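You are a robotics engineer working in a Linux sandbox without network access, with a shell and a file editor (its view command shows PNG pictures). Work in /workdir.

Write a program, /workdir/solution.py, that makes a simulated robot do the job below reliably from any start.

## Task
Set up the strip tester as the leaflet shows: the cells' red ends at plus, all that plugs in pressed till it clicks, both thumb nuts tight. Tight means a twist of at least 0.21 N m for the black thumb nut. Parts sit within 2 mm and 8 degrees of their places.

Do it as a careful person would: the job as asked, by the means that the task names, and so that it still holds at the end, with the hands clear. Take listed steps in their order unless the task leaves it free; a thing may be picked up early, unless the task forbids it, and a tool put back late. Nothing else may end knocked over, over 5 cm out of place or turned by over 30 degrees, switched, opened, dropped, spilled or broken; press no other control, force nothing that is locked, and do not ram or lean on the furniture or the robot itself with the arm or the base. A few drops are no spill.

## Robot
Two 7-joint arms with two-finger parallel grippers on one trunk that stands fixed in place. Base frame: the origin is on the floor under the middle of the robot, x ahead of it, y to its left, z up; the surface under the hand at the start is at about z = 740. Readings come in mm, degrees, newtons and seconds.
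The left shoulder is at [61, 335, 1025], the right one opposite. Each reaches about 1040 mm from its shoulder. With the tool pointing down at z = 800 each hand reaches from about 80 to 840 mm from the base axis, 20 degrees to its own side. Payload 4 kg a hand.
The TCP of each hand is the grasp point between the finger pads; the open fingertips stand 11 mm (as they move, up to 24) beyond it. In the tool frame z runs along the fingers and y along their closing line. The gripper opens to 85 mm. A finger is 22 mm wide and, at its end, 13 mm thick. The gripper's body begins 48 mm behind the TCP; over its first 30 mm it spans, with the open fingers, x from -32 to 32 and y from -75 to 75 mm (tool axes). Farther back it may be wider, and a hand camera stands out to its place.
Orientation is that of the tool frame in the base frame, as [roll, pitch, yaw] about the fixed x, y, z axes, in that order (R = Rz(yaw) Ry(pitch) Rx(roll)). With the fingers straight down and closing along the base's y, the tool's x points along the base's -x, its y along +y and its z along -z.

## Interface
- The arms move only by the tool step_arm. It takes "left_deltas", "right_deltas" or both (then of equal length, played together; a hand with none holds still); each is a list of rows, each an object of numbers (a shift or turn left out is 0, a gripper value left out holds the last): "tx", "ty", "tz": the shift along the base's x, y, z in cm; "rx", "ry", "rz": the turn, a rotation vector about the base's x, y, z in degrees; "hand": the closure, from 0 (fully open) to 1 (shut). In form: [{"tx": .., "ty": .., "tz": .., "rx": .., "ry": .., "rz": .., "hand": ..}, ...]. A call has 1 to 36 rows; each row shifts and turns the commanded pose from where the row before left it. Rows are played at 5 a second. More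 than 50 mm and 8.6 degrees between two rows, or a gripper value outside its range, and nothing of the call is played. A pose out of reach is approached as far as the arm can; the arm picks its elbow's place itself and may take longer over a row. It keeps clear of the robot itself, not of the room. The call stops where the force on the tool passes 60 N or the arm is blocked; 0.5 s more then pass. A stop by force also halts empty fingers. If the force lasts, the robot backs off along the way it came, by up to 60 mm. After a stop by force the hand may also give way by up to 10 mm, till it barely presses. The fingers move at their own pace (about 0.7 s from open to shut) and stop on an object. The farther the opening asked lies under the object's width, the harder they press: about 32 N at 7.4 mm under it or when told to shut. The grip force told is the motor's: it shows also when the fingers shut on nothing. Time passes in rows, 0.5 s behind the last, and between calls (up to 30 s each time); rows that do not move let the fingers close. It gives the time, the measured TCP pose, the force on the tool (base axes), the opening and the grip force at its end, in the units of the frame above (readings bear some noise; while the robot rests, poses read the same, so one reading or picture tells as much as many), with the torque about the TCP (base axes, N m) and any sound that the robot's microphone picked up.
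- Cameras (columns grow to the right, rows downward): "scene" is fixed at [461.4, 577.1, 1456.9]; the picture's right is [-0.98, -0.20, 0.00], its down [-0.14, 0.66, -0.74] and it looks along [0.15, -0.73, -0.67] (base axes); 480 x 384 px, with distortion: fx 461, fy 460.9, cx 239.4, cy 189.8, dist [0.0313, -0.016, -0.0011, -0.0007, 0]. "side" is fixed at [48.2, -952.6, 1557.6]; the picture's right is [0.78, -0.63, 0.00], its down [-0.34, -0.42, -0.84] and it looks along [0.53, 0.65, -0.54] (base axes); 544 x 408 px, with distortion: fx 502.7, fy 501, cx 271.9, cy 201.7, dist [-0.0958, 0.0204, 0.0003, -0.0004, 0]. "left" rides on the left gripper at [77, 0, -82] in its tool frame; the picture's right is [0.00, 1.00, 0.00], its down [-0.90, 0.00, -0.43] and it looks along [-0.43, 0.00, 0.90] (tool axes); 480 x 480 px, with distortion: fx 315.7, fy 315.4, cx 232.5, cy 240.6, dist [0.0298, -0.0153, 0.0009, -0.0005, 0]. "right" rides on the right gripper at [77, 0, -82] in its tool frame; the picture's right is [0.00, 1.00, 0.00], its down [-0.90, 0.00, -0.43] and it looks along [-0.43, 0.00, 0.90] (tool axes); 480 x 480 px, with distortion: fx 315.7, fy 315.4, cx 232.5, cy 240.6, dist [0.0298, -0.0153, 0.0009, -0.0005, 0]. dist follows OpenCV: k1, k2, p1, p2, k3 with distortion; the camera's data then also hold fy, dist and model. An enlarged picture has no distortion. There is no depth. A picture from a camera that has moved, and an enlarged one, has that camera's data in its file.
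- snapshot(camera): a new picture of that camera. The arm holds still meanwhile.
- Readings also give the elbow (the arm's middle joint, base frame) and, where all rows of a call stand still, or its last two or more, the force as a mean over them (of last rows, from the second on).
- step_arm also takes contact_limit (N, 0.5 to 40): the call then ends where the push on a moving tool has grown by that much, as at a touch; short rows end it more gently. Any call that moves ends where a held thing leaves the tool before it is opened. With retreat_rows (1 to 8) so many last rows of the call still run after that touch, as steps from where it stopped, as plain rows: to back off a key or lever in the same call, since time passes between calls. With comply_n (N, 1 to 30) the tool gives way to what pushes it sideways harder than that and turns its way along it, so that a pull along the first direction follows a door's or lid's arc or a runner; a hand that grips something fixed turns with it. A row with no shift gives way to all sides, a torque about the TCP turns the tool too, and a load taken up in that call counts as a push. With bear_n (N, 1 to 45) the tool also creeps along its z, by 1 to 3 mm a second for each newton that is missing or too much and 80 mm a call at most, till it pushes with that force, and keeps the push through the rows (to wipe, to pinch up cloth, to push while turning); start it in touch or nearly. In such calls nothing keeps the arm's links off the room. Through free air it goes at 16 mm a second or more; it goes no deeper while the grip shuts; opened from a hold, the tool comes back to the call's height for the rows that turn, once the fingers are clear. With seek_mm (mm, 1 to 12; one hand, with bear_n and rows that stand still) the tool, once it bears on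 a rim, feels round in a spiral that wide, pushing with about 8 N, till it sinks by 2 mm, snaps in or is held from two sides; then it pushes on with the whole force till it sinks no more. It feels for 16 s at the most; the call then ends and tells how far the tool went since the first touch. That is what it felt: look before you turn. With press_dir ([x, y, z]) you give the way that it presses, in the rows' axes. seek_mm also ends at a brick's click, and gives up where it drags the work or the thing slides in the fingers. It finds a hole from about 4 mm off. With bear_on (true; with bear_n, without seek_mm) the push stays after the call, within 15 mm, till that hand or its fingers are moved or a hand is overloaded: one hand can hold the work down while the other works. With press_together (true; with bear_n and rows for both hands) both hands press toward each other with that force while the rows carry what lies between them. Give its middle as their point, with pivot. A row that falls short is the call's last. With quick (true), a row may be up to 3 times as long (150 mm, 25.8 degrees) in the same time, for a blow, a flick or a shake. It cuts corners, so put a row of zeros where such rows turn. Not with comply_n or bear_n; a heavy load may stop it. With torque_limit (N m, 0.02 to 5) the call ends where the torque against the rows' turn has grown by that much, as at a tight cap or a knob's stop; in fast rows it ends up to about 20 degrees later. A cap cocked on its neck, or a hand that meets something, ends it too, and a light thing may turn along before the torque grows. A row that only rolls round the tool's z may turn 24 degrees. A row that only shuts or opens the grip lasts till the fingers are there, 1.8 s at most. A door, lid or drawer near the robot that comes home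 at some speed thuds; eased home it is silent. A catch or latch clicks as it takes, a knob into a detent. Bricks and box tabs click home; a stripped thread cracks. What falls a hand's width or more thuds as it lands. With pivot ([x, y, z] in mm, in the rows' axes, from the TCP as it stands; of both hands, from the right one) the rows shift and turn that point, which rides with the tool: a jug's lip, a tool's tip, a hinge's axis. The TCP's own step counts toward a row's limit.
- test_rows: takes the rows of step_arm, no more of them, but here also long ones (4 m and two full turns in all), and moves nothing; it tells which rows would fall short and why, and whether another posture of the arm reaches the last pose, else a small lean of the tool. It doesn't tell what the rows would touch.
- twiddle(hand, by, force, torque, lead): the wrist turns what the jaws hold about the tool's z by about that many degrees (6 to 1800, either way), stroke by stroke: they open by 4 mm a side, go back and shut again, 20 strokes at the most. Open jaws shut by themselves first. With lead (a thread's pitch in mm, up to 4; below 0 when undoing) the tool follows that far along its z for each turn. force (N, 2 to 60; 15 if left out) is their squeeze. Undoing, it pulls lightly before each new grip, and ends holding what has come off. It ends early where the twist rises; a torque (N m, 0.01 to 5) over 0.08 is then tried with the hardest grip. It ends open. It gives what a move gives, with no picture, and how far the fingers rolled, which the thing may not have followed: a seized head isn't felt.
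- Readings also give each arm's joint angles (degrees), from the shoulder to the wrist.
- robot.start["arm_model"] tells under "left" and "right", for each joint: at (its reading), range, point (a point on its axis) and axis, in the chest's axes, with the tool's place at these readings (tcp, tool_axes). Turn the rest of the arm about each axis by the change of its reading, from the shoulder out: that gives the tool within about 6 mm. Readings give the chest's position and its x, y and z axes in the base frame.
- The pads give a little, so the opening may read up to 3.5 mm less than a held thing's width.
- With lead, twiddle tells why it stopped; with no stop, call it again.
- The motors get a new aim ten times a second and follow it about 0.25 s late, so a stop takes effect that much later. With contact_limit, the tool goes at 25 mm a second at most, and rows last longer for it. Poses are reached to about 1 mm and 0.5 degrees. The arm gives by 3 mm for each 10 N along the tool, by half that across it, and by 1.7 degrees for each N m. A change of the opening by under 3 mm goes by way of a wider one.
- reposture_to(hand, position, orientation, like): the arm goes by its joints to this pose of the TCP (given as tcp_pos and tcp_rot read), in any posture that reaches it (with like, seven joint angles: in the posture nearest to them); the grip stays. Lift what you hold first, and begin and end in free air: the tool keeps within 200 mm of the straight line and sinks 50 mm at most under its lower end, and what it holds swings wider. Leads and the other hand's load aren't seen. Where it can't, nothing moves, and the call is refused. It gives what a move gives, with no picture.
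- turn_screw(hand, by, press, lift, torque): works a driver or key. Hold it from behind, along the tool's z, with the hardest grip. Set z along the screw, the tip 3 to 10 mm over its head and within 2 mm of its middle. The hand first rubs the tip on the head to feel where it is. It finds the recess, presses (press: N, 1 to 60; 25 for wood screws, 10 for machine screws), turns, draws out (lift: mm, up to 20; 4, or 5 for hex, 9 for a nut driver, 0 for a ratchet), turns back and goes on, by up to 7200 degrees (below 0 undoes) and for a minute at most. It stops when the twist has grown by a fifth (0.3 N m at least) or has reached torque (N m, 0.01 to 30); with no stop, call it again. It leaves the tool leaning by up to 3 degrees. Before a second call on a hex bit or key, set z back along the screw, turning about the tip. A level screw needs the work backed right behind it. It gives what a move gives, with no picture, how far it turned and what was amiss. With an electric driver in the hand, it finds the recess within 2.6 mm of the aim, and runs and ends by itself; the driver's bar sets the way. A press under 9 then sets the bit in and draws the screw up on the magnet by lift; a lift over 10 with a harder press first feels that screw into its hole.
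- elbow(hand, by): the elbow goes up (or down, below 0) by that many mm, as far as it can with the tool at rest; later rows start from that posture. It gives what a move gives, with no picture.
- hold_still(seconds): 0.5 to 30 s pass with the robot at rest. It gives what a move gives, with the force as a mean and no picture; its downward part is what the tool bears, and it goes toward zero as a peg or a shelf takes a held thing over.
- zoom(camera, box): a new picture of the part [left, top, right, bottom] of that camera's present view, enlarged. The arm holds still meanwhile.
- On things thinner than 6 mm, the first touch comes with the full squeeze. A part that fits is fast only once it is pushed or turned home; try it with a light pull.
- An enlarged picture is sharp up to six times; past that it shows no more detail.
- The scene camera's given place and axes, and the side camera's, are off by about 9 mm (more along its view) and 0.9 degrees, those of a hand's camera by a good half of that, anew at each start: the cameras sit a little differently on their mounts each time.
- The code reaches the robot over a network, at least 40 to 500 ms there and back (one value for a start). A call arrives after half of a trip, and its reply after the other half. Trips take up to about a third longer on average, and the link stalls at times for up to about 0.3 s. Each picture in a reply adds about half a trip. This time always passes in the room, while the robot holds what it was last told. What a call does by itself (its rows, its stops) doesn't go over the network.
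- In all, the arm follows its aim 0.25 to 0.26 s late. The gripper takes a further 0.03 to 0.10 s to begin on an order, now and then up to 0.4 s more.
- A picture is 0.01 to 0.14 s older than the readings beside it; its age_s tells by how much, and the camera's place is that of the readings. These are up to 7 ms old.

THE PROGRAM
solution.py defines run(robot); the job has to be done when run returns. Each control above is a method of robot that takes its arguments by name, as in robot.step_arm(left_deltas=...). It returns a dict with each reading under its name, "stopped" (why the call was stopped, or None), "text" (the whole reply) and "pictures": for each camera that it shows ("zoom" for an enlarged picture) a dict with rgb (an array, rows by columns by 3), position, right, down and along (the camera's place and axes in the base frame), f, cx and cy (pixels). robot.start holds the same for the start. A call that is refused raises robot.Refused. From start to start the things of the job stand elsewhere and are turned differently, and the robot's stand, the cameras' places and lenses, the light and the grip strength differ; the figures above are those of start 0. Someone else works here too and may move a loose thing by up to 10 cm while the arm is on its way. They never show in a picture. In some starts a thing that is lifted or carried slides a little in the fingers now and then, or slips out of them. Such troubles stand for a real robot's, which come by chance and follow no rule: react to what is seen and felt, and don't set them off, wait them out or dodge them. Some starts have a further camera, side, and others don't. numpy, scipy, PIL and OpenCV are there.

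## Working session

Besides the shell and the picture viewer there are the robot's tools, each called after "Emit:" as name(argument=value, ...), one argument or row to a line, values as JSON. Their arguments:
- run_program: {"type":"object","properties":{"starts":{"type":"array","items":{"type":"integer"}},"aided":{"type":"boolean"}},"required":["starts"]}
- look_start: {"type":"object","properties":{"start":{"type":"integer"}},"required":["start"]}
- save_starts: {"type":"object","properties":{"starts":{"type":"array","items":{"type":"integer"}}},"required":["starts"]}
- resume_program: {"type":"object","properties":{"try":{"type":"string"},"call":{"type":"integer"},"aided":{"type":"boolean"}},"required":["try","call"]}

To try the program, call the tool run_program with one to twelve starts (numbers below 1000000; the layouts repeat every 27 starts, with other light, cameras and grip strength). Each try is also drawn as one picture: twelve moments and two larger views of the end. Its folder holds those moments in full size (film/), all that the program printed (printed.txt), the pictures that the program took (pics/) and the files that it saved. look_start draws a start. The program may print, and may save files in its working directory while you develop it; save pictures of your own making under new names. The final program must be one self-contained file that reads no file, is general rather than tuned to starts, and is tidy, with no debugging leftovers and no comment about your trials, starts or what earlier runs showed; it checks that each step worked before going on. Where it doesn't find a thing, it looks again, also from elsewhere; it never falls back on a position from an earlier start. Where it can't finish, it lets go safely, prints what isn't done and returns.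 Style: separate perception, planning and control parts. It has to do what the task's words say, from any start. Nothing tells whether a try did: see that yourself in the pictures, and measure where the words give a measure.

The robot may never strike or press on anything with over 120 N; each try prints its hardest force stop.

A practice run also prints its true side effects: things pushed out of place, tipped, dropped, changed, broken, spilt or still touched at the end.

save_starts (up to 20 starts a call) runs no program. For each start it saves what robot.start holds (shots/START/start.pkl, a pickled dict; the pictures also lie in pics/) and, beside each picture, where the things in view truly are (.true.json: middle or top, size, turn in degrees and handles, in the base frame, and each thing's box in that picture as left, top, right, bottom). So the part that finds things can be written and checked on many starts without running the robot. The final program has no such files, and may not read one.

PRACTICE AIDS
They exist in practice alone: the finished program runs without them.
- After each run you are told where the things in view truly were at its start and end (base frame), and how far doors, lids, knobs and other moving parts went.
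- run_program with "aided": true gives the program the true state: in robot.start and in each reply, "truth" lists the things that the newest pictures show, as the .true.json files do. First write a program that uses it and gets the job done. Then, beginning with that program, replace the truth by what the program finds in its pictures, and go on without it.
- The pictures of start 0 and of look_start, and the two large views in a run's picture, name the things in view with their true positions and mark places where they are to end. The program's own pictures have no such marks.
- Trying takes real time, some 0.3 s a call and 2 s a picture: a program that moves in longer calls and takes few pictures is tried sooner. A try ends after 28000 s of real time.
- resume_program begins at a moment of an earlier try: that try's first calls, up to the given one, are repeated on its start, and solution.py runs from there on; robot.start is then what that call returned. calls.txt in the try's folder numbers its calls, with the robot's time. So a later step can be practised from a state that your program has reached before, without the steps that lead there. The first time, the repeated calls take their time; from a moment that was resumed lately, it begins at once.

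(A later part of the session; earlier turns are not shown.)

```bash
cd /workdir && cat src/p7_bench.py src/p8_plan.py
```

```text
SEARCH_MIDDLE, SEARCH_HALF = (-30, 0, 0), (320, 480)


def stereo_points(a, b, nearest=110.0, focal=260.0, size=520, band=65, margin=15):
    """Points in space that two views, taken side by side, both show. They are matched in overlapping bands of rows."""
    base = b.pose.p - a.pose.p
    down = unit(np.cross(a.pose.R[:, 2] + b.pose.R[:, 2], base))
    axes = np.c_[unit(base), down, np.cross(unit(base), down)]
    span = 16 * int(focal * np.linalg.norm(base) / nearest / 16 + 1)
    matcher = cv2.StereoSGBM_create(0, span, 3, 216, 864, 1, 31, 12, 60, 2, cv2.STEREO_SGBM_MODE_HH4)

    def covariance(p, q):
        return cv2.blur(p * q, (9, 7)) - cv2.blur(p, (9, 7)) * cv2.blur(q, (9, 7))

    def points_in(top):
        u, v = np.float32(np.meshgrid(np.arange(size + span), np.arange(band + 2 * margin)))
        rays = np.dstack([(u - size / 2 - span) / focal, (v + top - margin - size / 2) / focal, np.ones_like(u)]) @ axes.T
        images, masks, greys = [], [], []
        for view in (a, b):
            pixels = view.project(view.pose.p + rays)
            images.append(view.sample(view.rgb, pixels))
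            masks.append(cv2.erode(view.sample(view.clear, pixels, cv2.INTER_NEAREST), np.ones((7, 7))))
            greys.append(cv2.GaussianBlur(images[-1].mean(2, dtype=np.float32), (0, 0), 0.8))
        shift = matcher.compute(*images).astype(np.float32) / 16
        one, other = greys[0], cv2.remap(greys[1], u - shift, v, cv2.INTER_LINEAR)
        alike = covariance(one, other) / np.sqrt((covariance(one, one) + 4) * (covariance(other, other) + 4))
        shared = masks[0] & cv2.remap(masks[1], u - shift, v, cv2.INTER_NEAREST)
        sure = (shift > 5) & (shared > 0) & (alike > 0.85) & (np.abs(cv2.Sobel(one, -1, 1, 0)) > 24)
        sure[:margin] = sure[-margin:] = False
        return a.pose.p + rays[sure] * focal * np.linalg.norm(base) / shift[sure, None]

    return np.vstack([points_in(top) for top in range(0, size, band)])


class Bench:
    """What is known to be on the table: the tester, fixtures, loose and fitted parts, and other clutter."""

    LOW, SIZE = np.array([-340, -620]), (760, 1240)

    def __init__(self, tester):
        self.tester = Part(TESTER, tester)
        self.fixtures, self.loose, self.fitted = [], [], []
        self.corner = np.round(tester.p[:2]).astype(int) + self.LOW
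        self.clutter = np.zeros(self.SIZE, np.float32)
        self.extent = self.tester.corners[:, :2]

    @property
    def fixed(self):
        return [self.tester, *self.fixtures, *self.fitted]

    @property
    def solid(self):
        """The things whose shapes are known well."""
        return [self.tester, *self.fitted, *self.loose]

    @property
    def missing(self):
        """How many parts of each kind are neither fitted nor known to lie about."""
        wanted = collections.Counter(kind for step in LEAFLET for kind, _ in step)
        return wanted - collections.Counter(part.kind for part in self.fitted + self.loose)

    @property
    def strays(self):
        """The loose parts that lie on the tester."""
        return [part for part in self.loose if (np.abs(self.tester.pose.local(part.pose.apply(part.kind.core)) - [0, 0, 60])
                                                < [72, 136, 60]).all(1).any()]

    def cells(self, points):
        index = np.rint(points[..., :2] - self.corner).astype(np.int32)
        return np.clip(index[..., 0], 0, self.SIZE[0] - 1), np.clip(index[..., 1], 0, self.SIZE[1] - 1)

    def heights(self, things):
        """Map of the things' tops, one cell to a square millimetre."""
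        heights = np.zeros(self.SIZE, np.float32)
        for thing in things:
            points = thing.tops
            np.maximum.at(heights, self.cells(points), points[:, 2])
        return heights

    def ground(self):
        """A function that gives the height of what a falling part would land on under some points."""
        heights = np.maximum(self.heights(self.fixed + self.loose), np.where(self.clutter > TABLE + 50, self.clutter, TABLE))
        return lambda points: heights[self.cells(points)]

    def map_clutter(self, points):
        """Enter as obstacles the points that stand on the table in clusters and belong to no known thing."""
        points = points[(points[:, 2] > TABLE + 10) & (np.abs(points[:, :2] - self.corner - np.array(self.SIZE) / 2)
                                                       < np.array(self.SIZE) / 2).all(1)]
        points = points[cKDTree(points).query(points, [14])[0][:, 0] < 6]
        known = grown(self.heights(self.fixed + self.loose), 12)
        points = points[known[self.cells(points)] == 0]
        np.maximum.at(self.clutter, self.cells(points), points[:, 2])
        self.clutter = grown(self.clutter, 3)
        _, label, statistics, _ = cv2.connectedComponentsWithStats((self.clutter > 0).astype(np.uint8))
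        self.clutter[statistics[label, cv2.CC_STAT_AREA] < 190] = 0
        self.clutter = cv2.erode(self.clutter, np.ones((5, 5)))
        # What stands tall behind the tester is taken to go on rising where the cameras lose sight of it.
        back = self.clutter[self.cells(self.tester.corners)[0].max():]
        rise = 2.0 * np.arange(len(back))[:, None]
        ramp = np.maximum.accumulate(np.where(back > TABLE + 50, back - rise, -np.inf)) + rise
        ramp = cv2.morphologyEx(np.maximum(ramp, 0).astype(np.float32), cv2.MORPH_CLOSE, np.ones((1, 41)))
        np.maximum(back, np.minimum(ramp - 15, TABLE + 320), out=back)
        unseen = np.abs(np.arange(self.SIZE[1]) + self.LOW[1]) > SEARCH_HALF[1]
        self.clutter[:, unseen] = np.maximum(self.clutter[:, unseen], TABLE + 130)

    def loosen(self, point):
        """Note that a plugged part near a point has come unlatched. The strip has to come off blocks that need a press."""
        for part in self.fitted:
            part.slack |= part.kind.clicks and np.linalg.norm(part.centre - point) < 60
        if any(part.kind is BLOCK and part.slack for part in self.fitted) and all(part.kind is not PLATE for part in self.fitted):
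            self.loose += [part for part in self.fitted if part.kind is STRIP]
            self.fitted = [part for part in self.fitted if part.kind is not STRIP]

    def add_loose(self, parts):
        """Enter parts that were found, and take them out of the clutter."""
        self.loose += parts
        self.clutter[(grown(self.heights(parts), 12) > 0) & (self.clutter < TABLE + 50)] = 0
        self.extent = np.vstack([self.extent, *[part.centre[:2] for part in parts]])


def grown(heights, radius, start=0):
    """A height map with everything on it widened by a radius; start is the radius that it has been widened by."""
    for step in range(start, radius):
        heights = cv2.dilate(heights, cv2.getStructuringElement(cv2.MORPH_RECT if step % 5 in (0, 3) else cv2.MORPH_CROSS, (3, 3)))
    return heights
# ======================================================================================
# Planning: grasps, routes and viewpoints
# ======================================================================================

BLOCKED = 60.0
REGRASP = 5.0
STEEPEST_LEAN = 63.0
STROKE_STEP = 8


class Relief:
    """The heights of everything on the bench, for telling how much room the hand has."""

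    RADII = np.array([0, 1, 2, 3, 5, 7, 10, 14, 20, 30])

    def __init__(self, bench, without=None, sleeved=()):
        """without is a thing to leave out; so are the posts inside the sleeved poses."""
        self.bench = bench
        things = [thing for thing in bench.fixed + bench.loose if thing is not without]
        heights = np.maximum(bench.heights(things), bench.clutter)
        for pose in sleeved:
            cv2.circle(heights, tuple(map(int, bench.cells(pose.p)[::-1])), 7, DECK, -1)
        fragile = grown(bench.heights([thing for thing in bench.fitted if thing.kind.clicks and thing is not without]), 1)
        self.layers = [np.maximum(heights, fragile) + 0.3]
        for inner, outer in zip(self.RADII[:-2], self.RADII[1:-1]):
            self.layers.append(grown(self.layers[-1], outer, inner) + np.float32(0.7 * (outer - inner)))

    def crowding(self, tools, points, pads):
        """The cost of each tool pose for how near it brings the hand to the table and to things."""
        def cost(world):
            height, cells = world[..., 2], self.bench.cells(world)
            pose, point = np.nonzero(height < self.layers[-1][cells])
            near = cells[0][pose, point], cells[1][pose, point]
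            room = self.RADII[sum(height[pose, point] >= layer[near] for layer in self.layers)]
            each = np.interp(room - pads[point], [-9, -4, 0, 1, 2, 3, 5, 7, 10, 14], [45, 22, 9, 6, 3, 1.6, 0.7, 0.35, 0.15, 0])
            each[room == 0] = BLOCKED
            worst = np.zeros(len(world))
            np.maximum.at(worst, pose, each)
            over_table = (height - 0.4 * pads).min(1) - TABLE
            return (0.004 * np.bincount(pose, each, len(world)) + worst
                    + np.interp(over_table, [0.5, 0.9, 1.5, 2.5, 4], [9 * BLOCKED, 4, 1.2, 0.4, 0]))

        return tools.measure(points, cost)

    def shortfall(self, tools, points, margin=20):
        """How far tool poses must rise for the points that ride with them to pass everything by a margin."""
        def rise(world):
            return (np.maximum(layer[self.bench.cells(world)], TABLE + 0.7 * margin) - world[..., 2]).max(-1)

        layer = self.layers[np.searchsorted(self.RADII, margin)]
        return tools.measure(points, rise) if tools.p.ndim > 1 else rise(tools.apply(points))


class Grasps:
    """Ways to hold a part: tool poses in the part's frame, with the widths held and costs for a poor hold."""

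    def __init__(self, poses, widths, costs):
        self.poses, self.widths, self.costs = poses, np.asarray(widths, float), np.asarray(costs, float)

    def __getitem__(self, index):
        return Grasps(self.poses[index], self.widths[index], self.costs[index])


def pinch_grasps(kind, pinch):
    """The grasps on one pair of faces, without those that the part's symmetry repeats."""
    middle, half = (pinch.low + pinch.high) / 2, (pinch.high - pinch.low) / 2
    closing, along = np.eye(3)[pinch.axis], np.eye(3)[1 - pinch.axis]
    width, length, height = 2 * half @ closing, half @ along, half[2]
    face = np.array([middle + u * along + v * UP for u in np.linspace(-length, length, int(1.5 * length) + 1)
                     for v in np.linspace(-height, height, int(1.5 * height) + 1)])
    turned, poses = [], []
    for angle, sign in itertools.product(np.radians(np.arange(0, 360, 10)), (1, -1)):
        inward = np.sin(angle) * along - np.cos(angle) * UP
        R = np.c_[np.cross(sign * closing, inward), sign * closing, inward]
        if any(np.abs(alike - R).max((1, 2)).min() < 1e-3 for alike in turned):
            continue
        turned.append(kind.turns.R @ R)
        depth = height * abs(np.cos(angle)) + min(length, PAD_HALF_WIDTH + 2) * abs(np.sin(angle))
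        for slide in pinch.slides:
            past = (slide - np.clip(slide, -length, length)) * np.sin(angle)
            poses += [Pose(middle + slide * along + (tip - past - fingertip(width)) * inward, R)
                      for tip in np.linspace(-0.5 * depth, depth + 6, 11)]
    poses = Pose.stack(poses)

    def contact(on_pad):
        short = fingertip(width) - on_pad[..., 2]
        touch = np.clip(np.minimum(np.minimum(short, 34 - short), PAD_HALF_WIDTH - np.abs(on_pad[..., 0])) / 3, 0, 1) + 1e-9
        return np.c_[touch @ face, touch.sum(1)]

    moment, area = np.hsplit(poses.inverse().measure(face, contact), [3])
    centre, hold = moment / area, np.minimum(area[:, 0] / (0.75 * area.max()), 1)
    lopsided = np.abs((centre - kind.shape.centre) @ along) / (5 + 0.45 * length)
    points, pads = hand_points(round(width + 2))
    near = np.flatnonzero(points[:, 2] > -95)[::3]
    usable = hold > 0.18
    usable[usable] = poses[usable].measure(points[near], lambda placed: (kind.shape.distance(placed) - 0.5 * pads[near]).min(1)) > 0
    return Grasps(poses, np.full(len(hold), width), 4 * (1 - hold) ** 3 + lopsided ** 2)[usable]


@functools.lru_cache(maxsize=None)
def grasps_of(kind):
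    sets = [pinch_grasps(kind, pinch) for pinch in kind.pinches]
    poses = Pose(np.vstack([grasps.poses.p for grasps in sets]), np.vstack([grasps.poses.R for grasps in sets]))
    return Grasps(poses, np.concatenate([grasps.widths for grasps in sets]), np.concatenate([grasps.costs for grasps in sets]))


def with_crowding(base, tools, widths, relief, keeps):
    """Costs of tool poses that hold these widths, with their crowding added.

    The hand is checked ever more finely, and each time only so many poses are kept in each column.
    """
    costs = base.copy()
    for stride, kept in zip((23, 5, 1), keeps):
        for width in np.unique(widths):
            chosen = np.isfinite(costs) & (widths == width)
            points, pads = hand_points(round(width + 6), round(width))
            costs[chosen] = base[chosen] + relief.crowding(tools[chosen], points[::stride], pads[::stride])
        costs[(costs > base + 2 * BLOCKED) | (costs.argsort(0).argsort(0) >= kept)] = np.inf
    return costs


def stances(arm, kind, pose, grasps, relief, fitting=False, rough=False):
    """For each grasp, the cost and tool pose of the arm's best way to hold a part that has this pose.

    fitting is true where the pose is the part's place on the tester. rough checks fewer points of the hand.
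    """
    tools = (pose @ kind.turns)[:, None] @ grasps.poses[None]
    costs = np.full(tools.p.shape[:2], np.inf)
    index = np.nonzero(tools.R[..., 2, 2] < -np.cos(np.radians(STEEPEST_LEAN)))
    if len(index[0]):
        rise, centre = kind.lead + 4 if fitting else 10, pose.apply(kind.shape.centre)
        pivot = np.r_[centre[:2], pose.apply(kind.shape.corners)[:, 2].min()] if fitting else centre
        raised, tipped = arm.eased(tools[index].raised(rise), pivot + rise * UP)
        tool = raised.raised(-rise)
        cost = (arm.strain(raised) + np.where(tipped < (9 if fitting else 12), (tipped / (2 if fitting else 3)) ** 2, np.inf)
                + (angle_between(tool.R[..., 2], -UP) / 45) ** 2 + np.abs(arm.posture(tool)[2] - arm.joints[6]) / 700)
        tools.p[index], tools.R[index], costs[index] = tool.p, tool.R, cost
        costs = with_crowding(costs, tools, grasps.widths, relief, (8, 2) if rough else (12, 3, 1))
    best = costs.argmin(0), np.arange(costs.shape[1])
    return costs[best], tools[best]


class Move:
    """One carry: the arm, the part, the tool pose and width to take it with, and where it goes.

    Without a goal the part is only fetched to some free spot, however it comes to sit in the fingers.
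    """

    def __init__(self, cost, arm, part, pick, width, goal=None, fitting=False):
        self.cost, self.arm, self.part, self.pick, self.width = cost, arm, part, pick, width
        self.goal, self.fitting = goal, fitting


def cheapest(moves):
    return min((move for move in moves if move and np.isfinite(move.cost)), key=lambda move: move.cost, default=None)


def direct_move(bench, arms, parts, goals, busy, fitting=True):
    """The cheapest move that takes one of the parts straight to one of the goals, or None. busy is the arm at work."""
    kind, moves = parts[0].kind, []
    relief = Relief(bench, parts[0] if len(parts) == 1 else None, goals * (fitting and kind is SLEEVE))
    grasps = grasps_of(kind)
    puts = {arm: np.array([stances(arm, kind, goal, grasps, relief, fitting)[0] for goal in goals]) + grasps.costs
            for arm in arms}
    for part in parts:
        relief = Relief(bench, part)
        for arm, put in puts.items():
            useful = np.flatnonzero(put.min(0) < min(put.min() + 20, 3 * BLOCKED))
            if len(useful):
                costs, picks = stances(arm, kind, part.pose, grasps[useful], relief)
                costs = costs + put[:, useful] + 0.6 * (arm is not busy)
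                goal, best = np.unravel_index(costs.argmin(), costs.shape)
                moves.append(Move(costs[goal, best], arm, part, picks[best], grasps.widths[useful[best]], goals[goal], fitting))
    return cheapest(moves)


def loose_holds(part, R):
    """The holds that a tool, turned so, can take on a part, whether or not they are on two faces.

    Gives rows of the TCP's place from the part's middle in the tool's axes, the width, and a cost for a poor hold.
    """
    shape, local = part.kind.shape, Pose(part.centre, R).inverse() @ part.pose
    corners = local.apply(shape.corners)
    xs, zs = np.arange(corners[:, 0].min() - 17, corners[:, 0].max() + 18), np.arange(corners[:, 2].min(), corners[:, 2].max() + 5)[:42]
    x, z = np.meshgrid(xs, zs, indexing="ij")
    windows = np.arange(11, len(xs) - 11, 4)[:, None] + np.arange(-11, 12)
    sides = [np.max([solid.top(Pose([0, 0, 500], turn([90 * sign, 0, 0])) @ local, x, -sign * z) for solid in shape.solids[:3]], 0)[windows] - 500
             for sign in (1, -1)]
    (high, *higher), (low, *lower) = ([np.maximum.accumulate(side[:, k:23 - k].max(1), 1)[:, 4 - k:len(zs) - k] for k in (0, 2, 4)] for side in sides)
    width = high + low
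    slope, taper = width - higher[0] - lower[0], np.minimum(width - higher[1] - lower[1], 8)
    i, j = np.nonzero((width > 4) & (width < 70) & (slope < 2.2) & (np.arange(width.shape[1]) % 2 == 0))
    touch = [(side[i] > outer[i, j, None, None] - 1) & (zs <= zs[4 + j, None, None]) for side, outer in zip(sides, (high, low))]
    one, other = (np.c_[(mask.sum(2) * xs[windows[i]]).sum(1), 0 * i, mask.sum(1) @ zs] / mask.sum((1, 2))[:, None] for mask in touch)
    lever = (one + other) / 2 @ np.cross(R[2], [0, 1, 0]) / (10 + 0.4 * shape.radius)
    cost = slope[i, j] ** 2 + taper[i, j] / 4 + 2 * lever ** 2 + 5 * ((one - other) ** 2).sum(1) / width[i, j] ** 2
    return np.c_[xs[windows[i, 11]], (high - low)[i, j] / 2, zs[4 + j] - fingertip(width[i, j]), width[i, j], cost]


def fetching_move(bench, arms, part, busy):
    """The cheapest way to get hold of a part anyhow, so as to fetch it out of a tight place; or None."""
    longest = part.pose.R[:, np.ptp(part.kind.body, axis=0).argmax()]
    turns = about_z(np.degrees(np.arctan2(longest[1], longest[0]))) @ attitudes(15, (15, 30, 45, 58))
    holds = [loose_holds(part, R) for R in turns]
    R, holds = np.repeat(turns, list(map(len, holds)), 0), np.vstack(holds)
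    tools, widths = Pose(part.centre, R) @ Pose(holds[:, :3]), 2 * np.ceil(holds[:, 3] / 2)
    relief, moves = Relief(bench, part), []
    for arm in arms:
        costs = holds[:, 4] + arm.strain(tools.raised(10)) + (angle_between(R[:, :, 2], -UP) / 45) ** 2 + 0.6 * (arm is not busy)
        costs = with_crowding(costs, tools, widths, relief, (3000, 300, 1))
        moves.append(Move(costs.min() + 3 * REGRASP, arm, part, tools[costs.argmin()], widths[costs.argmin()]))
    return cheapest(moves)


def rest_poses(bench, part, rests):
    """Poses in which a part could be put down: the given ones, turned all round, on the roomiest spots among the things."""
    kind, things = part.kind, [thing for thing in bench.fixed + bench.loose if thing is not part]
    free = np.maximum(bench.heights(things), bench.clutter) == 0
    within = np.zeros(bench.SIZE, np.uint8)
    cv2.fillConvexPoly(within, cv2.convexHull(np.stack(bench.cells(bench.extent)[::-1], 1)), 1)
    room = np.minimum(cv2.distanceTransform(free.astype(np.uint8), cv2.DIST_L2, 3),
                      cv2.distanceTransform(within, cv2.DIST_L2, 3) * 2 + 15 * within)
    spots = 5 * np.argwhere(room[::5, ::5] > 12) + bench.corner
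    poses, alike = [], []
    for rest, heading in itertools.product(rests, range(0, 360, 30)):
        pose = Pose(R=about_z(heading)) @ rest
        if len(spots) and not any(np.abs(R - pose.R).max((1, 2)).min() < 1e-3 for R in alike):
            alike.append(pose.R @ kind.turns.R)
            space = room[bench.cells(spots[:, None] + pose.apply(kind.body)[:, :2])].min(1)
            merit = np.minimum(space, 40) - 0.04 * np.linalg.norm(spots - bench.tester.pose.apply([-170, 0, 0])[:2], axis=1)
            merit[space < 6] = -np.inf
            for _ in range(3):
                if np.isfinite(merit.max()):
                    poses.append(pose.shifted([*spots[merit.argmax()], 0]))
                    merit[np.linalg.norm(spots - spots[merit.argmax()], axis=1) < 110] = -np.inf
    return poses


def seat_poses(bench, part):
    """Poses in which a part could be put back on its holder, if no other part is in the way there."""
    poses = [holder.pose @ seat for holder in bench.fixtures for seat in SEATS.get((part.kind, holder.kind), [])]
    taken = grown(bench.heights([other for other in bench.loose if other is not part]), 3) > TABLE + 10
    return [pose for pose in poses if not taken[bench.cells(Part(part.kind, pose).tops)].any()]


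def spare_stance(bench, arm, held):
    """The best tool pose for putting down what the hand holds, in the attitude that it has; or None."""
    relief, part = Relief(bench), Part(held.kind, arm.pose @ held.pose)
    tips = arm.pose.apply(hand_points(round(arm.opening))[0])[:, 2].min()
    rest = held.kind.resting(turn_vector(part.pose.R), max(part.corners[:, 2].min() - tips + 3, 0))
    tools = [pose @ held.pose.inverse() for pose in rest_poses(bench, part, [rest])]
    tools += [tool.swung(about_z(angle), tool.apply(held.centre)) for tool in tools for angle in (90, 180, 270)
              if angle == 180 or held.kind.shape.radius < 30]
    if not tools:
        return None
    tools = Pose.stack(tools)
    costs = arm.strain(tools.raised(20)) + relief.crowding(tools, *bulk([arm.opening, arm.opening + 12]))
    costs += np.linalg.norm(tools.p - arm.pose.p, axis=1) / 200 + np.linalg.norm(tools.R - arm.pose.R, axis=(1, 2)) / 2
    return tools[costs.argmin()] if costs.min() < BLOCKED else None


def staged_move(bench, arms, part, goals, busy):
    """The first move of the cheapest way to a goal on which the part is put down and taken anew, or None."""
    kind, relief = part.kind, Relief(bench, part, goals * (part.kind is SLEEVE))
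    tumbled = (part.pose @ kind.turns).tilt.min() > 45
    rests = rest_poses(bench, part, [kind.upright] + kind.tumbles * int(tumbled)) + seat_poses(bench, part)
    if not rests:
        return None
    grasps = grasps_of(kind)[::2]

    def holds(pose, **options):
        return np.concatenate([stances(arm, kind, pose, grasps, relief, **options)[0] + grasps.costs / 2 for arm in arms])

    between = np.array([holds(rest, rough=True) for rest in rests])
    onward = (between + np.min([holds(goal, fitting=True) for goal in goals], axis=0)).min(1) + REGRASP
    onward = np.minimum(onward, (between + (between + onward[:, None]).min(0)).min(1) + REGRASP)
    costs, moves = (between + holds(part.pose)).min(1) + onward, []
    for index in np.argsort(costs)[:2]:
        move = np.isfinite(costs[index]) and direct_move(bench, arms, [part], [rests[index]], busy, False)
        if move:
            move.cost += onward[index]
            moves.append(move)
    return cheapest(moves)


def cramped(bench, arms, part):
    """Whether there is no good way to take a part by two of its faces where it lies."""
    grasps, relief = grasps_of(part.kind), Relief(bench, part)
    return min((stances(arm, part.kind, part.pose, grasps, relief)[0] + grasps.costs).min() for arm in arms) > 6


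def best_move(bench, arms, parts, goals, busy, direct=True):
    """The next move toward getting one of the parts to one of the goals, or None. Unless direct, it ends on the table."""
    move = direct_move(bench, arms, parts, goals, busy) if direct else None
    if not move or move.cost > 10:
        move = cheapest([move, *[staged_move(bench, arms, part, goals, busy) for part in parts[:2]]])
    if not move or move.cost > 3 * REGRASP:
        move = cheapest([move, *[fetching_move(bench, arms, part, busy) for part in parts[:2] if cramped(bench, arms, part)]])
    return move
```

```bash
cd /workdir && cat src/p2_hand.py src/p8b_route.py src/p9_rig.py
```

```text
# ======================================================================================
# The robot's hand and arms
# ======================================================================================

TOOL_DOWN = np.diag([-1.0, 1.0, -1.0])
CAMERA_MOUNT = Pose([77.0, 0.0, -81.5], about_z(90) @ turn([-25.44, 0, 0]))
PICTURE_SIZE = 480
FULL_OPENING = 85.0
PAD_HALF_WIDTH = 11.0


def fingertip(opening):
    """How far the fingertips stand beyond the TCP at this opening."""
    return np.sqrt(57.1 ** 2 - (opening / 2 - 4.9) ** 2) - 32.5


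# Boxes in the tool frame, as ranges of x, y and z, that enclose the gripper's body, the wrist and the camera.
HAND_BOXES = [((-32, 32), (-40, 40), (-80, -49)), ((-38, 38), (-44, 44), (-150, -80)), ((-46, 46), (-46, 46), (-350, -135)),
              ((62, 100), (-15, 15), (-135, -78)), ((-54, 78), (-47, 47), (-168, -135)), ((-54, 62), (-40, 40), (-135, -82))]


def finger_boxes(opening, held=None):
    """Boxes that enclose the fingers. With held, they cover all positions between that width and the opening."""
    inner, outer = (opening if held is None else held) / 2, opening / 2
    tip, back, knuckle = fingertip(2 * inner), fingertip(opening), outer + 33
    finger = [((-11, 11), (inner, outer + 7.5), (back - 38, tip)),
              ((-8, 8), (inner, outer + 13), (back - 38, tip - 3)),
              ((-14, 14), (inner, outer + 18), (back - 58, tip - 35)),
              ((-11, 11), (inner, knuckle), (back - 62, tip - 41)),
              ((-20, 20), (inner, outer + 16), (-90, tip - 41)),
              ((-14, 14), (30, (2 * knuckle + 70) / 3), (-70, tip - 52)),
              ((-14, 14), (30, (knuckle + 140) / 3), (-80, tip - 66)),
              ((-14, 14), (30, 70), (-100, tip - 80))]
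    return finger + [(x, (-y[1], -y[0]), z) for x, y, z in finger]


@functools.lru_cache(maxsize=None)
def hand_points(opening, held=None):
    """Points on the hand's surface in the tool frame, and how much room each needs round it to cover the gaps."""
    boxes = np.array(HAND_BOXES + finger_boxes(opening, held), float)
    centres, halves = boxes.mean(2), np.ptp(boxes, axis=2) / 2
    points, pads = [], []
    for centre, half in zip(centres, halves):
        spacing = 3.7 if centre[2] + half[2] > 0 else 12.0 if centre[2] > -110 else 20.0
        grid = np.array(list(itertools.product(*[np.linspace(-1, 1, int(2 * h / spacing) + 2) for h in half])))
        skin = centre + half * grid[np.abs(grid).max(1) == 1]
        skin = skin[~(np.abs(skin[:, None] - centres) < halves - 0.1).all(2).any(1)]
        points.append(skin)
        pads.append(np.full(len(skin), 0.0 if spacing < 4 else spacing / 2))
    return np.vstack(points), np.concatenate(pads)


def tool_axes(yaw, lean=(0.0, 0.0)):
    """Tool orientation from a yaw and from the degrees that the fingers lean toward +x and +y."""
    return turn([lean[1], -lean[0], 0]) @ about_z(yaw) @ TOOL_DOWN


def yaw_and_lean(R):
    lean = unit(R[:2, 2]) * angle_between(R[:, 2], -UP)
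    return Pose(R=turn([lean[1], -lean[0], 0]).T @ R @ TOOL_DOWN).heading, lean


def in_rows(path, stride=46.0, swing=8.2):
    """The poses after the first, with more put between them where one row would be too long."""
    poses = []
    for a, b in zip(path, path[1:]):
        step = np.r_[b.p - a.p, turn_vector(b.R @ a.R.T)]
        count = int(max(np.linalg.norm(step[:3]) / stride, np.linalg.norm(step[3:]) / swing)) + 1
        poses += [a.nudged(step * k / count) for k in range(1, count + 1)]
    return poses


class Arm:
    """What one arm can reach, and its latest readings. shunned lists tool poses at which it has failed."""

    LONGEST, SHORTEST = 727.0, 275.0
    HOME_JOINTS = [-23, 14, 0, 100, 0, 70, 133]

    def __init__(self, name, start):
        self.name = name
        self.side = 1.0 if name == "left" else -1.0
        model = start["arm_model"][name]
        joints = np.array(model["point"])
        self.shoulder = joints[1] + start["chest position"]
        self.upper = np.linalg.norm(joints[3] - joints[1])
        self.fore = np.linalg.norm(joints[5] - joints[3])
        self.hand = np.linalg.norm(model["tcp"] - joints[5])
        self.camera_offset = np.zeros(3)
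        self.camera = CAMERA_MOUNT
        lens = start["pictures"][name]
        self.focal, self.principal = lens["f"], np.array([lens["cx"], lens["cy"]])
        self.white = None
        self.shunned = []
        self.home = Pose([380, self.side * 470, 1030], tool_axes(self.side * 70))
        self.read(start)
        self.aim = self.pose

    def read(self, reply):
        def value(key):
            return np.array(reply[f"{self.name}_{key}"], float)

        self.pose = Pose(value("tcp_pos"), Rotation.from_euler("xyz", value("tcp_rot"), degrees=True).as_matrix())
        self.opening = float(value("gripper_width"))
        self.squeeze = float(value("grip_force"))
        self.force, self.torque = value("contact_force"), value("wrist_torque")
        self.joints, self.elbow = value("joint angles"), value("elbow")

    @property
    def give(self):
        """How far the force on the tool has pushed it from where it is told to be."""
        return 0.15 * (self.force + self.pose.R[:, 2] * (self.force @ self.pose.R[:, 2]))

    def settle(self, aim):
        """Update where the tool is told to be, from the last row's pose if the rows ran to their end."""
        felt = self.pose.shifted(-self.give * (np.linalg.norm(self.force) > 3))
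        if aim is None or np.linalg.norm(aim.p - felt.p) > 3 or np.linalg.norm(turn_vector(aim.R @ felt.R.T)) > 1.5:
            self.aim = felt
        else:
            self.aim = aim.nudged(0.4 * np.r_[felt.p - aim.p, turn_vector(felt.R @ aim.R.T)])

    @property
    def swivel(self):
        """Degrees that the elbow stands turned away from its highest place."""
        along = unit(self.wrist(self.pose))
        elbow = self.elbow - self.shoulder
        return angle_between(elbow - (elbow @ along) * along, UP - along[2] * along)

    def wrist(self, pose):
        """The wrist's place, seen from the shoulder."""
        return pose.p - self.hand * pose.R[..., 2] - self.shoulder

    @property
    def twisted(self):
        """Whether the wrist has flipped over or the elbow has sunk, so that plans for the usual posture don't hold."""
        return self.joints[5] < 0 or self.swivel > 70

    def posture(self, pose):
        """At tool poses, with the elbow up: shoulder-to-wrist distance, wrist bend and wrist roll.

        Also gives the part of the bend that lies in the arm's plane; the wrist flips over where that passes zero.
        """
        line = self.wrist(pose)
        stretch = np.linalg.norm(line, axis=-1, keepdims=True)
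        along = line / stretch
        above = unit(UP - along[..., 2:] * along)
        cosine = np.clip((self.fore ** 2 + stretch ** 2 - self.upper ** 2) / (2 * self.fore * stretch), -1, 1)
        sine = np.sqrt(1 - cosine ** 2)
        x, y, z = np.einsum("...i,...ij->j...", along * cosine - above * sine, pose.R)
        inward = -((along * sine + above * cosine) * pose.R[..., 2]).sum(-1)
        return stretch[..., 0], *np.degrees([np.arccos(np.clip(z, -1, 1)), -self.side * np.arctan2(y, x), np.arctan2(inward, z)])

    def strain(self, pose):
        """How awkward tool poses are for this arm: 0 is easy, infinity is out of reach."""
        stretch, bend, roll, crook = self.posture(pose)
        across = -self.side * (self.wrist(pose) + self.shoulder)[..., 1]
        possible = ((self.SHORTEST < stretch) & (stretch < self.LONGEST + 3) & (3 < crook) & (bend < 110)
                    & (np.abs(roll) < 165) & (across < 260))
        excess = [(stretch - 700) / 22, (340 - stretch) / 50, (28 - crook) / 10, (bend - 100) / 10,
                  (np.abs(roll) - 125) / 30, (across - 80) / 100]
        dislike = sum(np.clip(9 - np.linalg.norm(pose.p - other.p, axis=-1) / 20
                              - 12 * np.linalg.norm(pose.R - other.R, axis=(-2, -1)), 0, 6) for other in self.shunned)
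        return np.where(possible, np.sum(np.maximum(excess, 0) ** 2, axis=0) + dislike, np.inf)

    def eased(self, pose, pivot):
        """Tool poses, tipped about a level axis through a point as far as is needed to reach them, and by how much."""
        tipped = 0.0
        for _ in range(3):
            line = self.wrist(pose)
            axis = unit(np.cross(line, UP))
            gain = -(np.cross(axis, line + self.shoulder - pivot) * unit(line)).sum(-1)
            angle = np.degrees(np.maximum(np.linalg.norm(line, axis=-1) - (self.LONGEST - 3), 0) / np.maximum(gain, 100))
            pose = pose.swung(Rotation.from_rotvec(axis * angle[..., None], degrees=True).as_matrix(), pivot)
            tipped = tipped + angle
        return pose, tipped

    def drawn_in(self, pose):
        """The pose, moved level toward the shoulder as far as is needed to reach it."""
        line = self.wrist(pose)
        room = np.sqrt(max((self.LONGEST + 2) ** 2 - line[2] ** 2, 0.0))
        return pose.shifted(-unit(line * [1, 1, 0]) * max(np.linalg.norm(line[:2]) - room, 0.0))

    def glide(self, start, goal, roll):
        """Poses from start to goal, turning the way round that the wrist's range allows.

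        roll is the wrist's roll at the start. Also gives the roll at the goal.
        """
        (yaw0, lean0), (yaw1, lean1) = yaw_and_lean(start.R), yaw_and_lean(goal.R)

        def between(swing, shares):
            return [Pose(start.p + t * (goal.p - start.p), tool_axes(yaw0 + t * swing, lean0 + t * (lean1 - lean0)))
                    for t in shares]

        swing = wrap(yaw1 - yaw0)
        rolls = self.posture(Pose.stack(between(swing, np.linspace(0, 1, 9))))[2]
        end = roll + wrap(rolls[0] - roll) + wrap(np.diff(rolls)).sum()
        swing -= self.side * 360 * round((rolls[-1] - end) / 360)
        turning = abs(swing) + np.linalg.norm(lean1 - lean0)
        count = int(max(np.linalg.norm(goal.p - start.p) / 42, turning / 8)) + 1
        return between(swing, np.arange(1, count + 1) / count), rolls[-1]

    def legs(self, corners):
        """The ways from where the tool is to each corner in turn, kept within reach."""
        legs, start, roll = [], self.aim, self.joints[6]
        for corner in corners:
            poses, roll = self.glide(start, corner, roll)
            legs.append([start, *map(self.drawn_in, poses)])
            start = legs[-1][-1]
        return legs
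def open_places(bench):
    """For each step of the leaflet, the kinds and poses of the places that are still empty."""
    places = [[(kind, bench.tester.pose @ pose) for kind, pose in step] for step in LEAFLET]
    return [[(kind, pose) for kind, pose in step if not any(part.kind is kind and part.sits_at(pose, 9, 9) for part in bench.fitted)]
            for step in places]


def next_places(bench):
    """The kind to fit next by the leaflet, and the places that are open to it.

    The row of blocks grows outward from one slot, so that no block has to go between two others.
    """
    step = next(filter(None, open_places(bench)))
    kind = step[0][0]
    places = [pose for other, pose in step if other is kind]
    if kind is BLOCK:
        places = ([pose for pose in places if any(np.linalg.norm(part.pose.p - pose.p) < 25 for part in bench.fitted)]
                  or [min(places, key=lambda pose: abs(pose.p[1]))])
    return kind, places


def way_out(tool):
    """The direction, as nearly straight up as can be, in which open fingers come off a part."""
    return unit(UP - tool.R[2, 1] * tool.R[:, 1])


def roomy_opening(relief, tool, width):
    """The opening that leaves the fingers most room on both sides, toward the part and toward its neighbours."""
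    width = round(width)
    return min((width + extra for extra in (6, 9, 13, 18)), key=lambda opening: 8 / (opening - width)
               + relief.crowding(tool[None], *hand_points(opening, width))[0])


def bulk(openings, held=None):
    """Sparse points in the tool's frame on the hand, at these openings, and on what it holds; and their pads."""
    points, pads = hand_points(4 * int(max(openings) / 4 + 1), 4 * int(min(openings) / 4))
    keep = (pads > 0) & (np.arange(len(pads)) % 2 == 0) | (np.arange(len(pads)) % 5 == 0)
    cargo = held.pose.apply(held.kind.shape.points[::4]) if held else np.zeros((0, 3))
    return np.vstack([points[keep], cargo]), np.r_[pads[keep], np.zeros(len(cargo))]


def route(relief, arm, goal, points, pads):
    """Rows of poses that take the hand and its load through free air to a goal, slowly where room is short."""
    def cost(legs):
        poses = Pose.stack([pose for leg in legs for pose in in_rows(leg, 16)])
        tight = np.clip(relief.shortfall(poses, points) / 20, 0, 2)
        flipping = np.clip(5 - arm.posture(poses)[3].min(), 0, 12)
        return (0.1 * len(tight) + 0.5 * tight.sum() + np.minimum(arm.strain(poses), 8).max() + flipping
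                + relief.crowding(poses[tight > 0], points, pads + 5).sum())

    top = max(arm.aim.p[2], goal.p[2])
    detours = [[Pose([end.p[0] - pull, end.p[1], top + lift], end.R) for end in (arm.aim, goal)]
               for lift in (0, 20, 45, 80, 140) for pull in (0, 50, 110, 180)]
    rows = []
    for leg in min((arm.legs([*corners, goal]) for corners in [[], *detours]), key=cost):
        if max(leg[0].gap(leg[-1])) > 0.5 or not rows:
            tight = relief.shortfall(Pose.stack(leg), points) > 0
            for k in range(len(leg) - 1):
                rows += in_rows(leg[k:k + 2], 16, 4.2) if tight[k:k + 2].any() else in_rows(leg[k:k + 2])
            rows.append(leg[-1])
    return rows


def hover(relief, arm, tool, points):
    """A pose in free air from which the camera sees what lies between the fingers at a tool pose."""
    pose = arm.drawn_in(tool.shifted(25 * UP - 60 * tool.R[:, 2]))
    return arm.drawn_in(pose.raised(np.clip(relief.shortfall(pose, points, 10), 0, 40)))


@functools.lru_cache(maxsize=None)
def attitudes(step, leans):
    """Tool orientations all round, step degrees apart: upright, and leaning by so much to all sides."""
    leans = [(0, 0)] + [(lean * np.cos(a), lean * np.sin(a)) for lean in leans for a in np.arange(12) * np.pi / 6]
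    return np.array([tool_axes(yaw, lean) for yaw in range(-180, 180, step) for lean in leans])


def vantages(arm, target, sight, distance):
    """Tool poses from which the camera sees a target at a distance, with costs for strain and for missing a line of sight."""
    R = attitudes(20, (12, 24, 36))
    lines = R @ [-0.26, 0, 0.966]
    poses = Pose(target - distance * lines - R @ CAMERA_MOUNT.p, R)
    return poses, arm.strain(poses) + (angle_between(lines, sight) / 15) ** 2 + np.abs(arm.posture(poses)[2] - arm.joints[6]) / 120


def vantage(relief, arm, target, sight, distance):
    """The best free pose for looking at a target along a line of sight, and its cost."""
    poses, costs = vantages(arm, target, sight, distance)
    costs = costs + np.where(relief.shortfall(poses, bulk([FULL_OPENING])[0]) > -5, np.inf, 0)
    return poses[costs.argmin()], costs.min()


def survey_stations(arm, tester):
    """Tool poses for two rows of views, three each, that cover the arm's half of the table from well above it."""
    def station(x, y, yaw, lean):
        R = tool_axes(arm.side * yaw, (lean, 0))
        return Pose(tester.apply([x, arm.side * y, 306]) - R @ CAMERA_MOUNT.p, R)

    return [station(-225, y, 25, 0) for y in (270, 160, 50)], [station(10, y, 165, 20) for y in (50, 160, 270)]


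def tester_station(arm, tester):
    """The tool pose for a close view of the tester."""
    for lean in range(0, 40, 4):
        R = tool_axes(arm.side * 90, (lean, 0))
        pose = Pose(tester.apply([0, -10, 0]) - R @ (CAMERA_MOUNT.p + [-72, 0, 229]), R)
        if arm.strain(pose) < 1:
            break
    return pose


def scout_stations(arm, tester):
    """Two tool poses side by side, clear of the leaflets, that show the leaflets and what lies at their feet."""
    poses, costs = vantages(arm, tester.apply([150, arm.side * 270, 0]), [0.5, 0, -0.87], 420)
    beside = poses.shifted(50 * poses.R[:, :, 1])
    safe = (poses.p[:, 2] > TABLE + 210) & (np.maximum(poses.p[:, 0], beside.p[:, 0]) < tester.p[0] + 20)
    best = np.where(safe, costs + arm.strain(beside), np.inf).argmin()
    return poses[best], beside[best]


def holding_stance(relief, arm, held, goal, fitting):
    """The cost and tool pose for bringing a part, as it is held, to a goal."""
    costs, tools = stances(arm, held.kind, goal, Grasps(held.pose.inverse()[None], [held.width], [0]), relief, fitting)
    return costs[0], tools[0]


def tips_at(height, lean, opening):
    """A tool pose, leaning by so many degrees, whose fingertips come down to a height over the origin."""
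    R, side = tool_axes(0, (lean, 0)), PAD_HALF_WIDTH if lean >= 0 else -PAD_HALF_WIDTH
    return Pose([-side * (1 - abs(lean) / 45), 0, height] - R @ [side, 0, fingertip(opening)], R)


def ring(pose, step):
    """A pose turned clockwise about its own z, step by step, all the way round."""
    return Pose.stack([pose @ Pose(R=about_z(-angle)) for angle in range(0, 360, step)])


def pressing_stance(relief, arms, part):
    """The arm and tool pose with which shut fingertips best rest on top of a fitted part, or (None, None)."""
    top, options = Pose([*part.centre[:2], part.corners[:, 2].max()]), []
    for arm, lean in itertools.product(arms, range(-40, 41, 10)):
        tools = ring(top, 15) @ tips_at(0, lean, 0)
        costs = arm.strain(tools.raised(15)) + relief.crowding(tools, *hand_points(0)) + (lean / 25) ** 2
        options.append((costs.min(), arm, tools[costs.argmin()]))
    cost, arm, tool = min(options, key=lambda option: option[0])
    return (arm, tool) if cost < BLOCKED else (None, None)


def nut_stroke(relief, arms, nut, busy):
    """The arm and the tool poses of the best clockwise stroke about a thumb nut's axis, or (None, None)."""
    options = []
    points, pads = hand_points(38, 28)
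    for arm, lean in itertools.product(arms, (0, -12, 12, -22, 22, -32, 32, -42, 42)):
        tools = ring(nut, STROKE_STEP) @ tips_at(-4.5, lean, 28)
        costs = arm.strain(tools) + relief.crowding(tools, points[::3], pads[::3] + 2)
        for first, count in itertools.product(range(len(costs)), range(4, 32)):
            index = (first + np.arange(count)) % len(costs)
            cost = costs[index].max() + 0.3 * costs[index].mean() + 40 / count + abs(lean) / 60 + 0.3 * (arm is not busy)
            options.append((cost, arm, tools, index))
    cost, arm, tools, index = min(options, key=lambda option: option[0])
    return (arm, [tools[k] for k in index]) if cost < BLOCKED else (None, None)
# ======================================================================================
# Control: motions and pictures
# ======================================================================================

class Trouble(Exception):
    """Something that keeps the job from going on."""


class Lost(Exception):
    """The part that was held has left the fingers."""


def closure(opening):
    return float(np.clip(1 - opening / FULL_OPENING, 0, 1))


class Rig:
    """Sends motions to the robot, takes pictures, and keeps the readings and the sounds heard."""

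    def __init__(self, robot):
        self.robot = robot
        self.arms = [Arm(name, robot.start) for name in ("left", "right")]
        self.sounds = []

    def call(self, control, **arguments):
        reply = getattr(self.robot, control)(**arguments)
        for arm in self.arms:
            arm.read(reply)
        for line in reply["text"].splitlines():
            if line.startswith("heard:"):
                self.sounds += [sound.strip() for sound in line[6:].split(",")]
        return reply

    def heard(self, sound):
        """Whether that sound came since it was last asked for."""
        came = sound in self.sounds
        self.sounds = [other for other in self.sounds if other != sound]
        return came

    def follow(self, arm, steps, opening=None, **options):
        """Play one row for each step: a pose to go to, or an opening to wait for. Gives why it was stopped, or None.

        opening is one that the fingers take on the way.
        """
        rows, aim = [], arm.aim
        for step in steps:
            if isinstance(step, Pose):
                change = [*(step.p - aim.p) / 10, *turn_vector(step.R @ aim.R.T)]
                rows.append(dict(zip(("tx", "ty", "tz", "rx", "ry", "rz"), map(float, change))))
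                aim = step
            else:
                rows.append({"hand": closure(step)})
        if opening is not None:
            rows[0]["hand"] = closure(opening)
        for first in range(0, len(rows), 36):
            stopped = self.call("step_arm", **{f"{arm.name}_deltas": rows[first:first + 36]}, **options)["stopped"]
            if stopped:
                break
        arm.settle(None if stopped or "bear_n" in options else aim)
        return stopped

    def glide(self, arm, goal, opening=None):
        """Move straight to a goal, high over the table."""
        if self.follow(arm, in_rows(arm.legs([goal])[0]) + [arm.drawn_in(goal)], opening):
            raise Trouble(f"the {arm.name} arm was stopped on its way")

    def slide(self, arm, goal, stride, **options):
        """Move a short way along a straight line, by so many millimetres a row."""
        return self.follow(arm, [arm.drawn_in(pose) for pose in in_rows([arm.aim, goal], stride, 4)], **options)

    def seek(self, arm, force, width):
        """Feel round for a hole below what the hand holds, and push it in."""
        self.follow(arm, [arm.aim] * 3, bear_n=force, seek_mm=width, press_dir=[0, 0, -1])

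    def release(self, arm, opening, way):
        """Ease off, open the fingers, and shift the tool by way."""
        eased = arm.aim.shifted(arm.give * (np.linalg.norm(arm.force) > 3))
        self.follow(arm, [eased, opening, *map(arm.drawn_in, in_rows([eased, eased.shifted(way)], 10))])

    def still_holds(self, arm, held):
        """Whether the fingers hold a part as they did. Raises Lost where they are empty."""
        if abs(arm.opening - held.width) > 3.5:
            self.follow(arm, [0, 0])
        if arm.opening < 2.5:
            raise Lost
        return abs(arm.opening - held.width) <= 3.5

    def untangle(self, arm, always=False):
        """From high over the near side of the table, bring the arm home in its usual posture, unless it's there."""
        usual = arm.pose.gap(arm.home)[0] < 30 and arm.swivel < 28 and arm.joints[1] > 5 and not arm.twisted
        if arm.pose.p[2] > TABLE + 220 and arm.pose.p[0] < arm.home.p[0] + 180 and (always or not usual):
            angles = Rotation.from_matrix(arm.home.R).as_euler("xyz", degrees=True)
            with contextlib.suppress(self.robot.Refused):
                self.call("reposture_to", hand=arm.name, position=arm.home.p.tolist(), orientation=angles.tolist(),
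                          like=arm.HOME_JOINTS)
            arm.settle(None)

    def picture(self, arm, centre=None, radius=None):
        """A picture by a hand's camera: the whole view, or enlarged to a radius about a point."""
        corner, size = np.zeros(2), PICTURE_SIZE
        if radius:
            seen = (arm.pose @ arm.camera).local(centre)
            size = int(np.clip(2 * arm.focal * radius / max(seen[2], 1.0), 80, PICTURE_SIZE))
            corner = np.clip(seen[:2] / max(seen[2], 1.0) * arm.focal + arm.principal - size / 2, 0, PICTURE_SIZE - size)
        left, top = map(int, corner)
        return View(self.robot.zoom(camera=arm.name, box=[left, top, left + size, top + size])["pictures"]["zoom"], arm)

    def room_views(self):
        """New pictures by all the cameras."""
        return [View(self.robot.snapshot(camera=name)["pictures"][name]) for name in self.robot.start["pictures"]]
```

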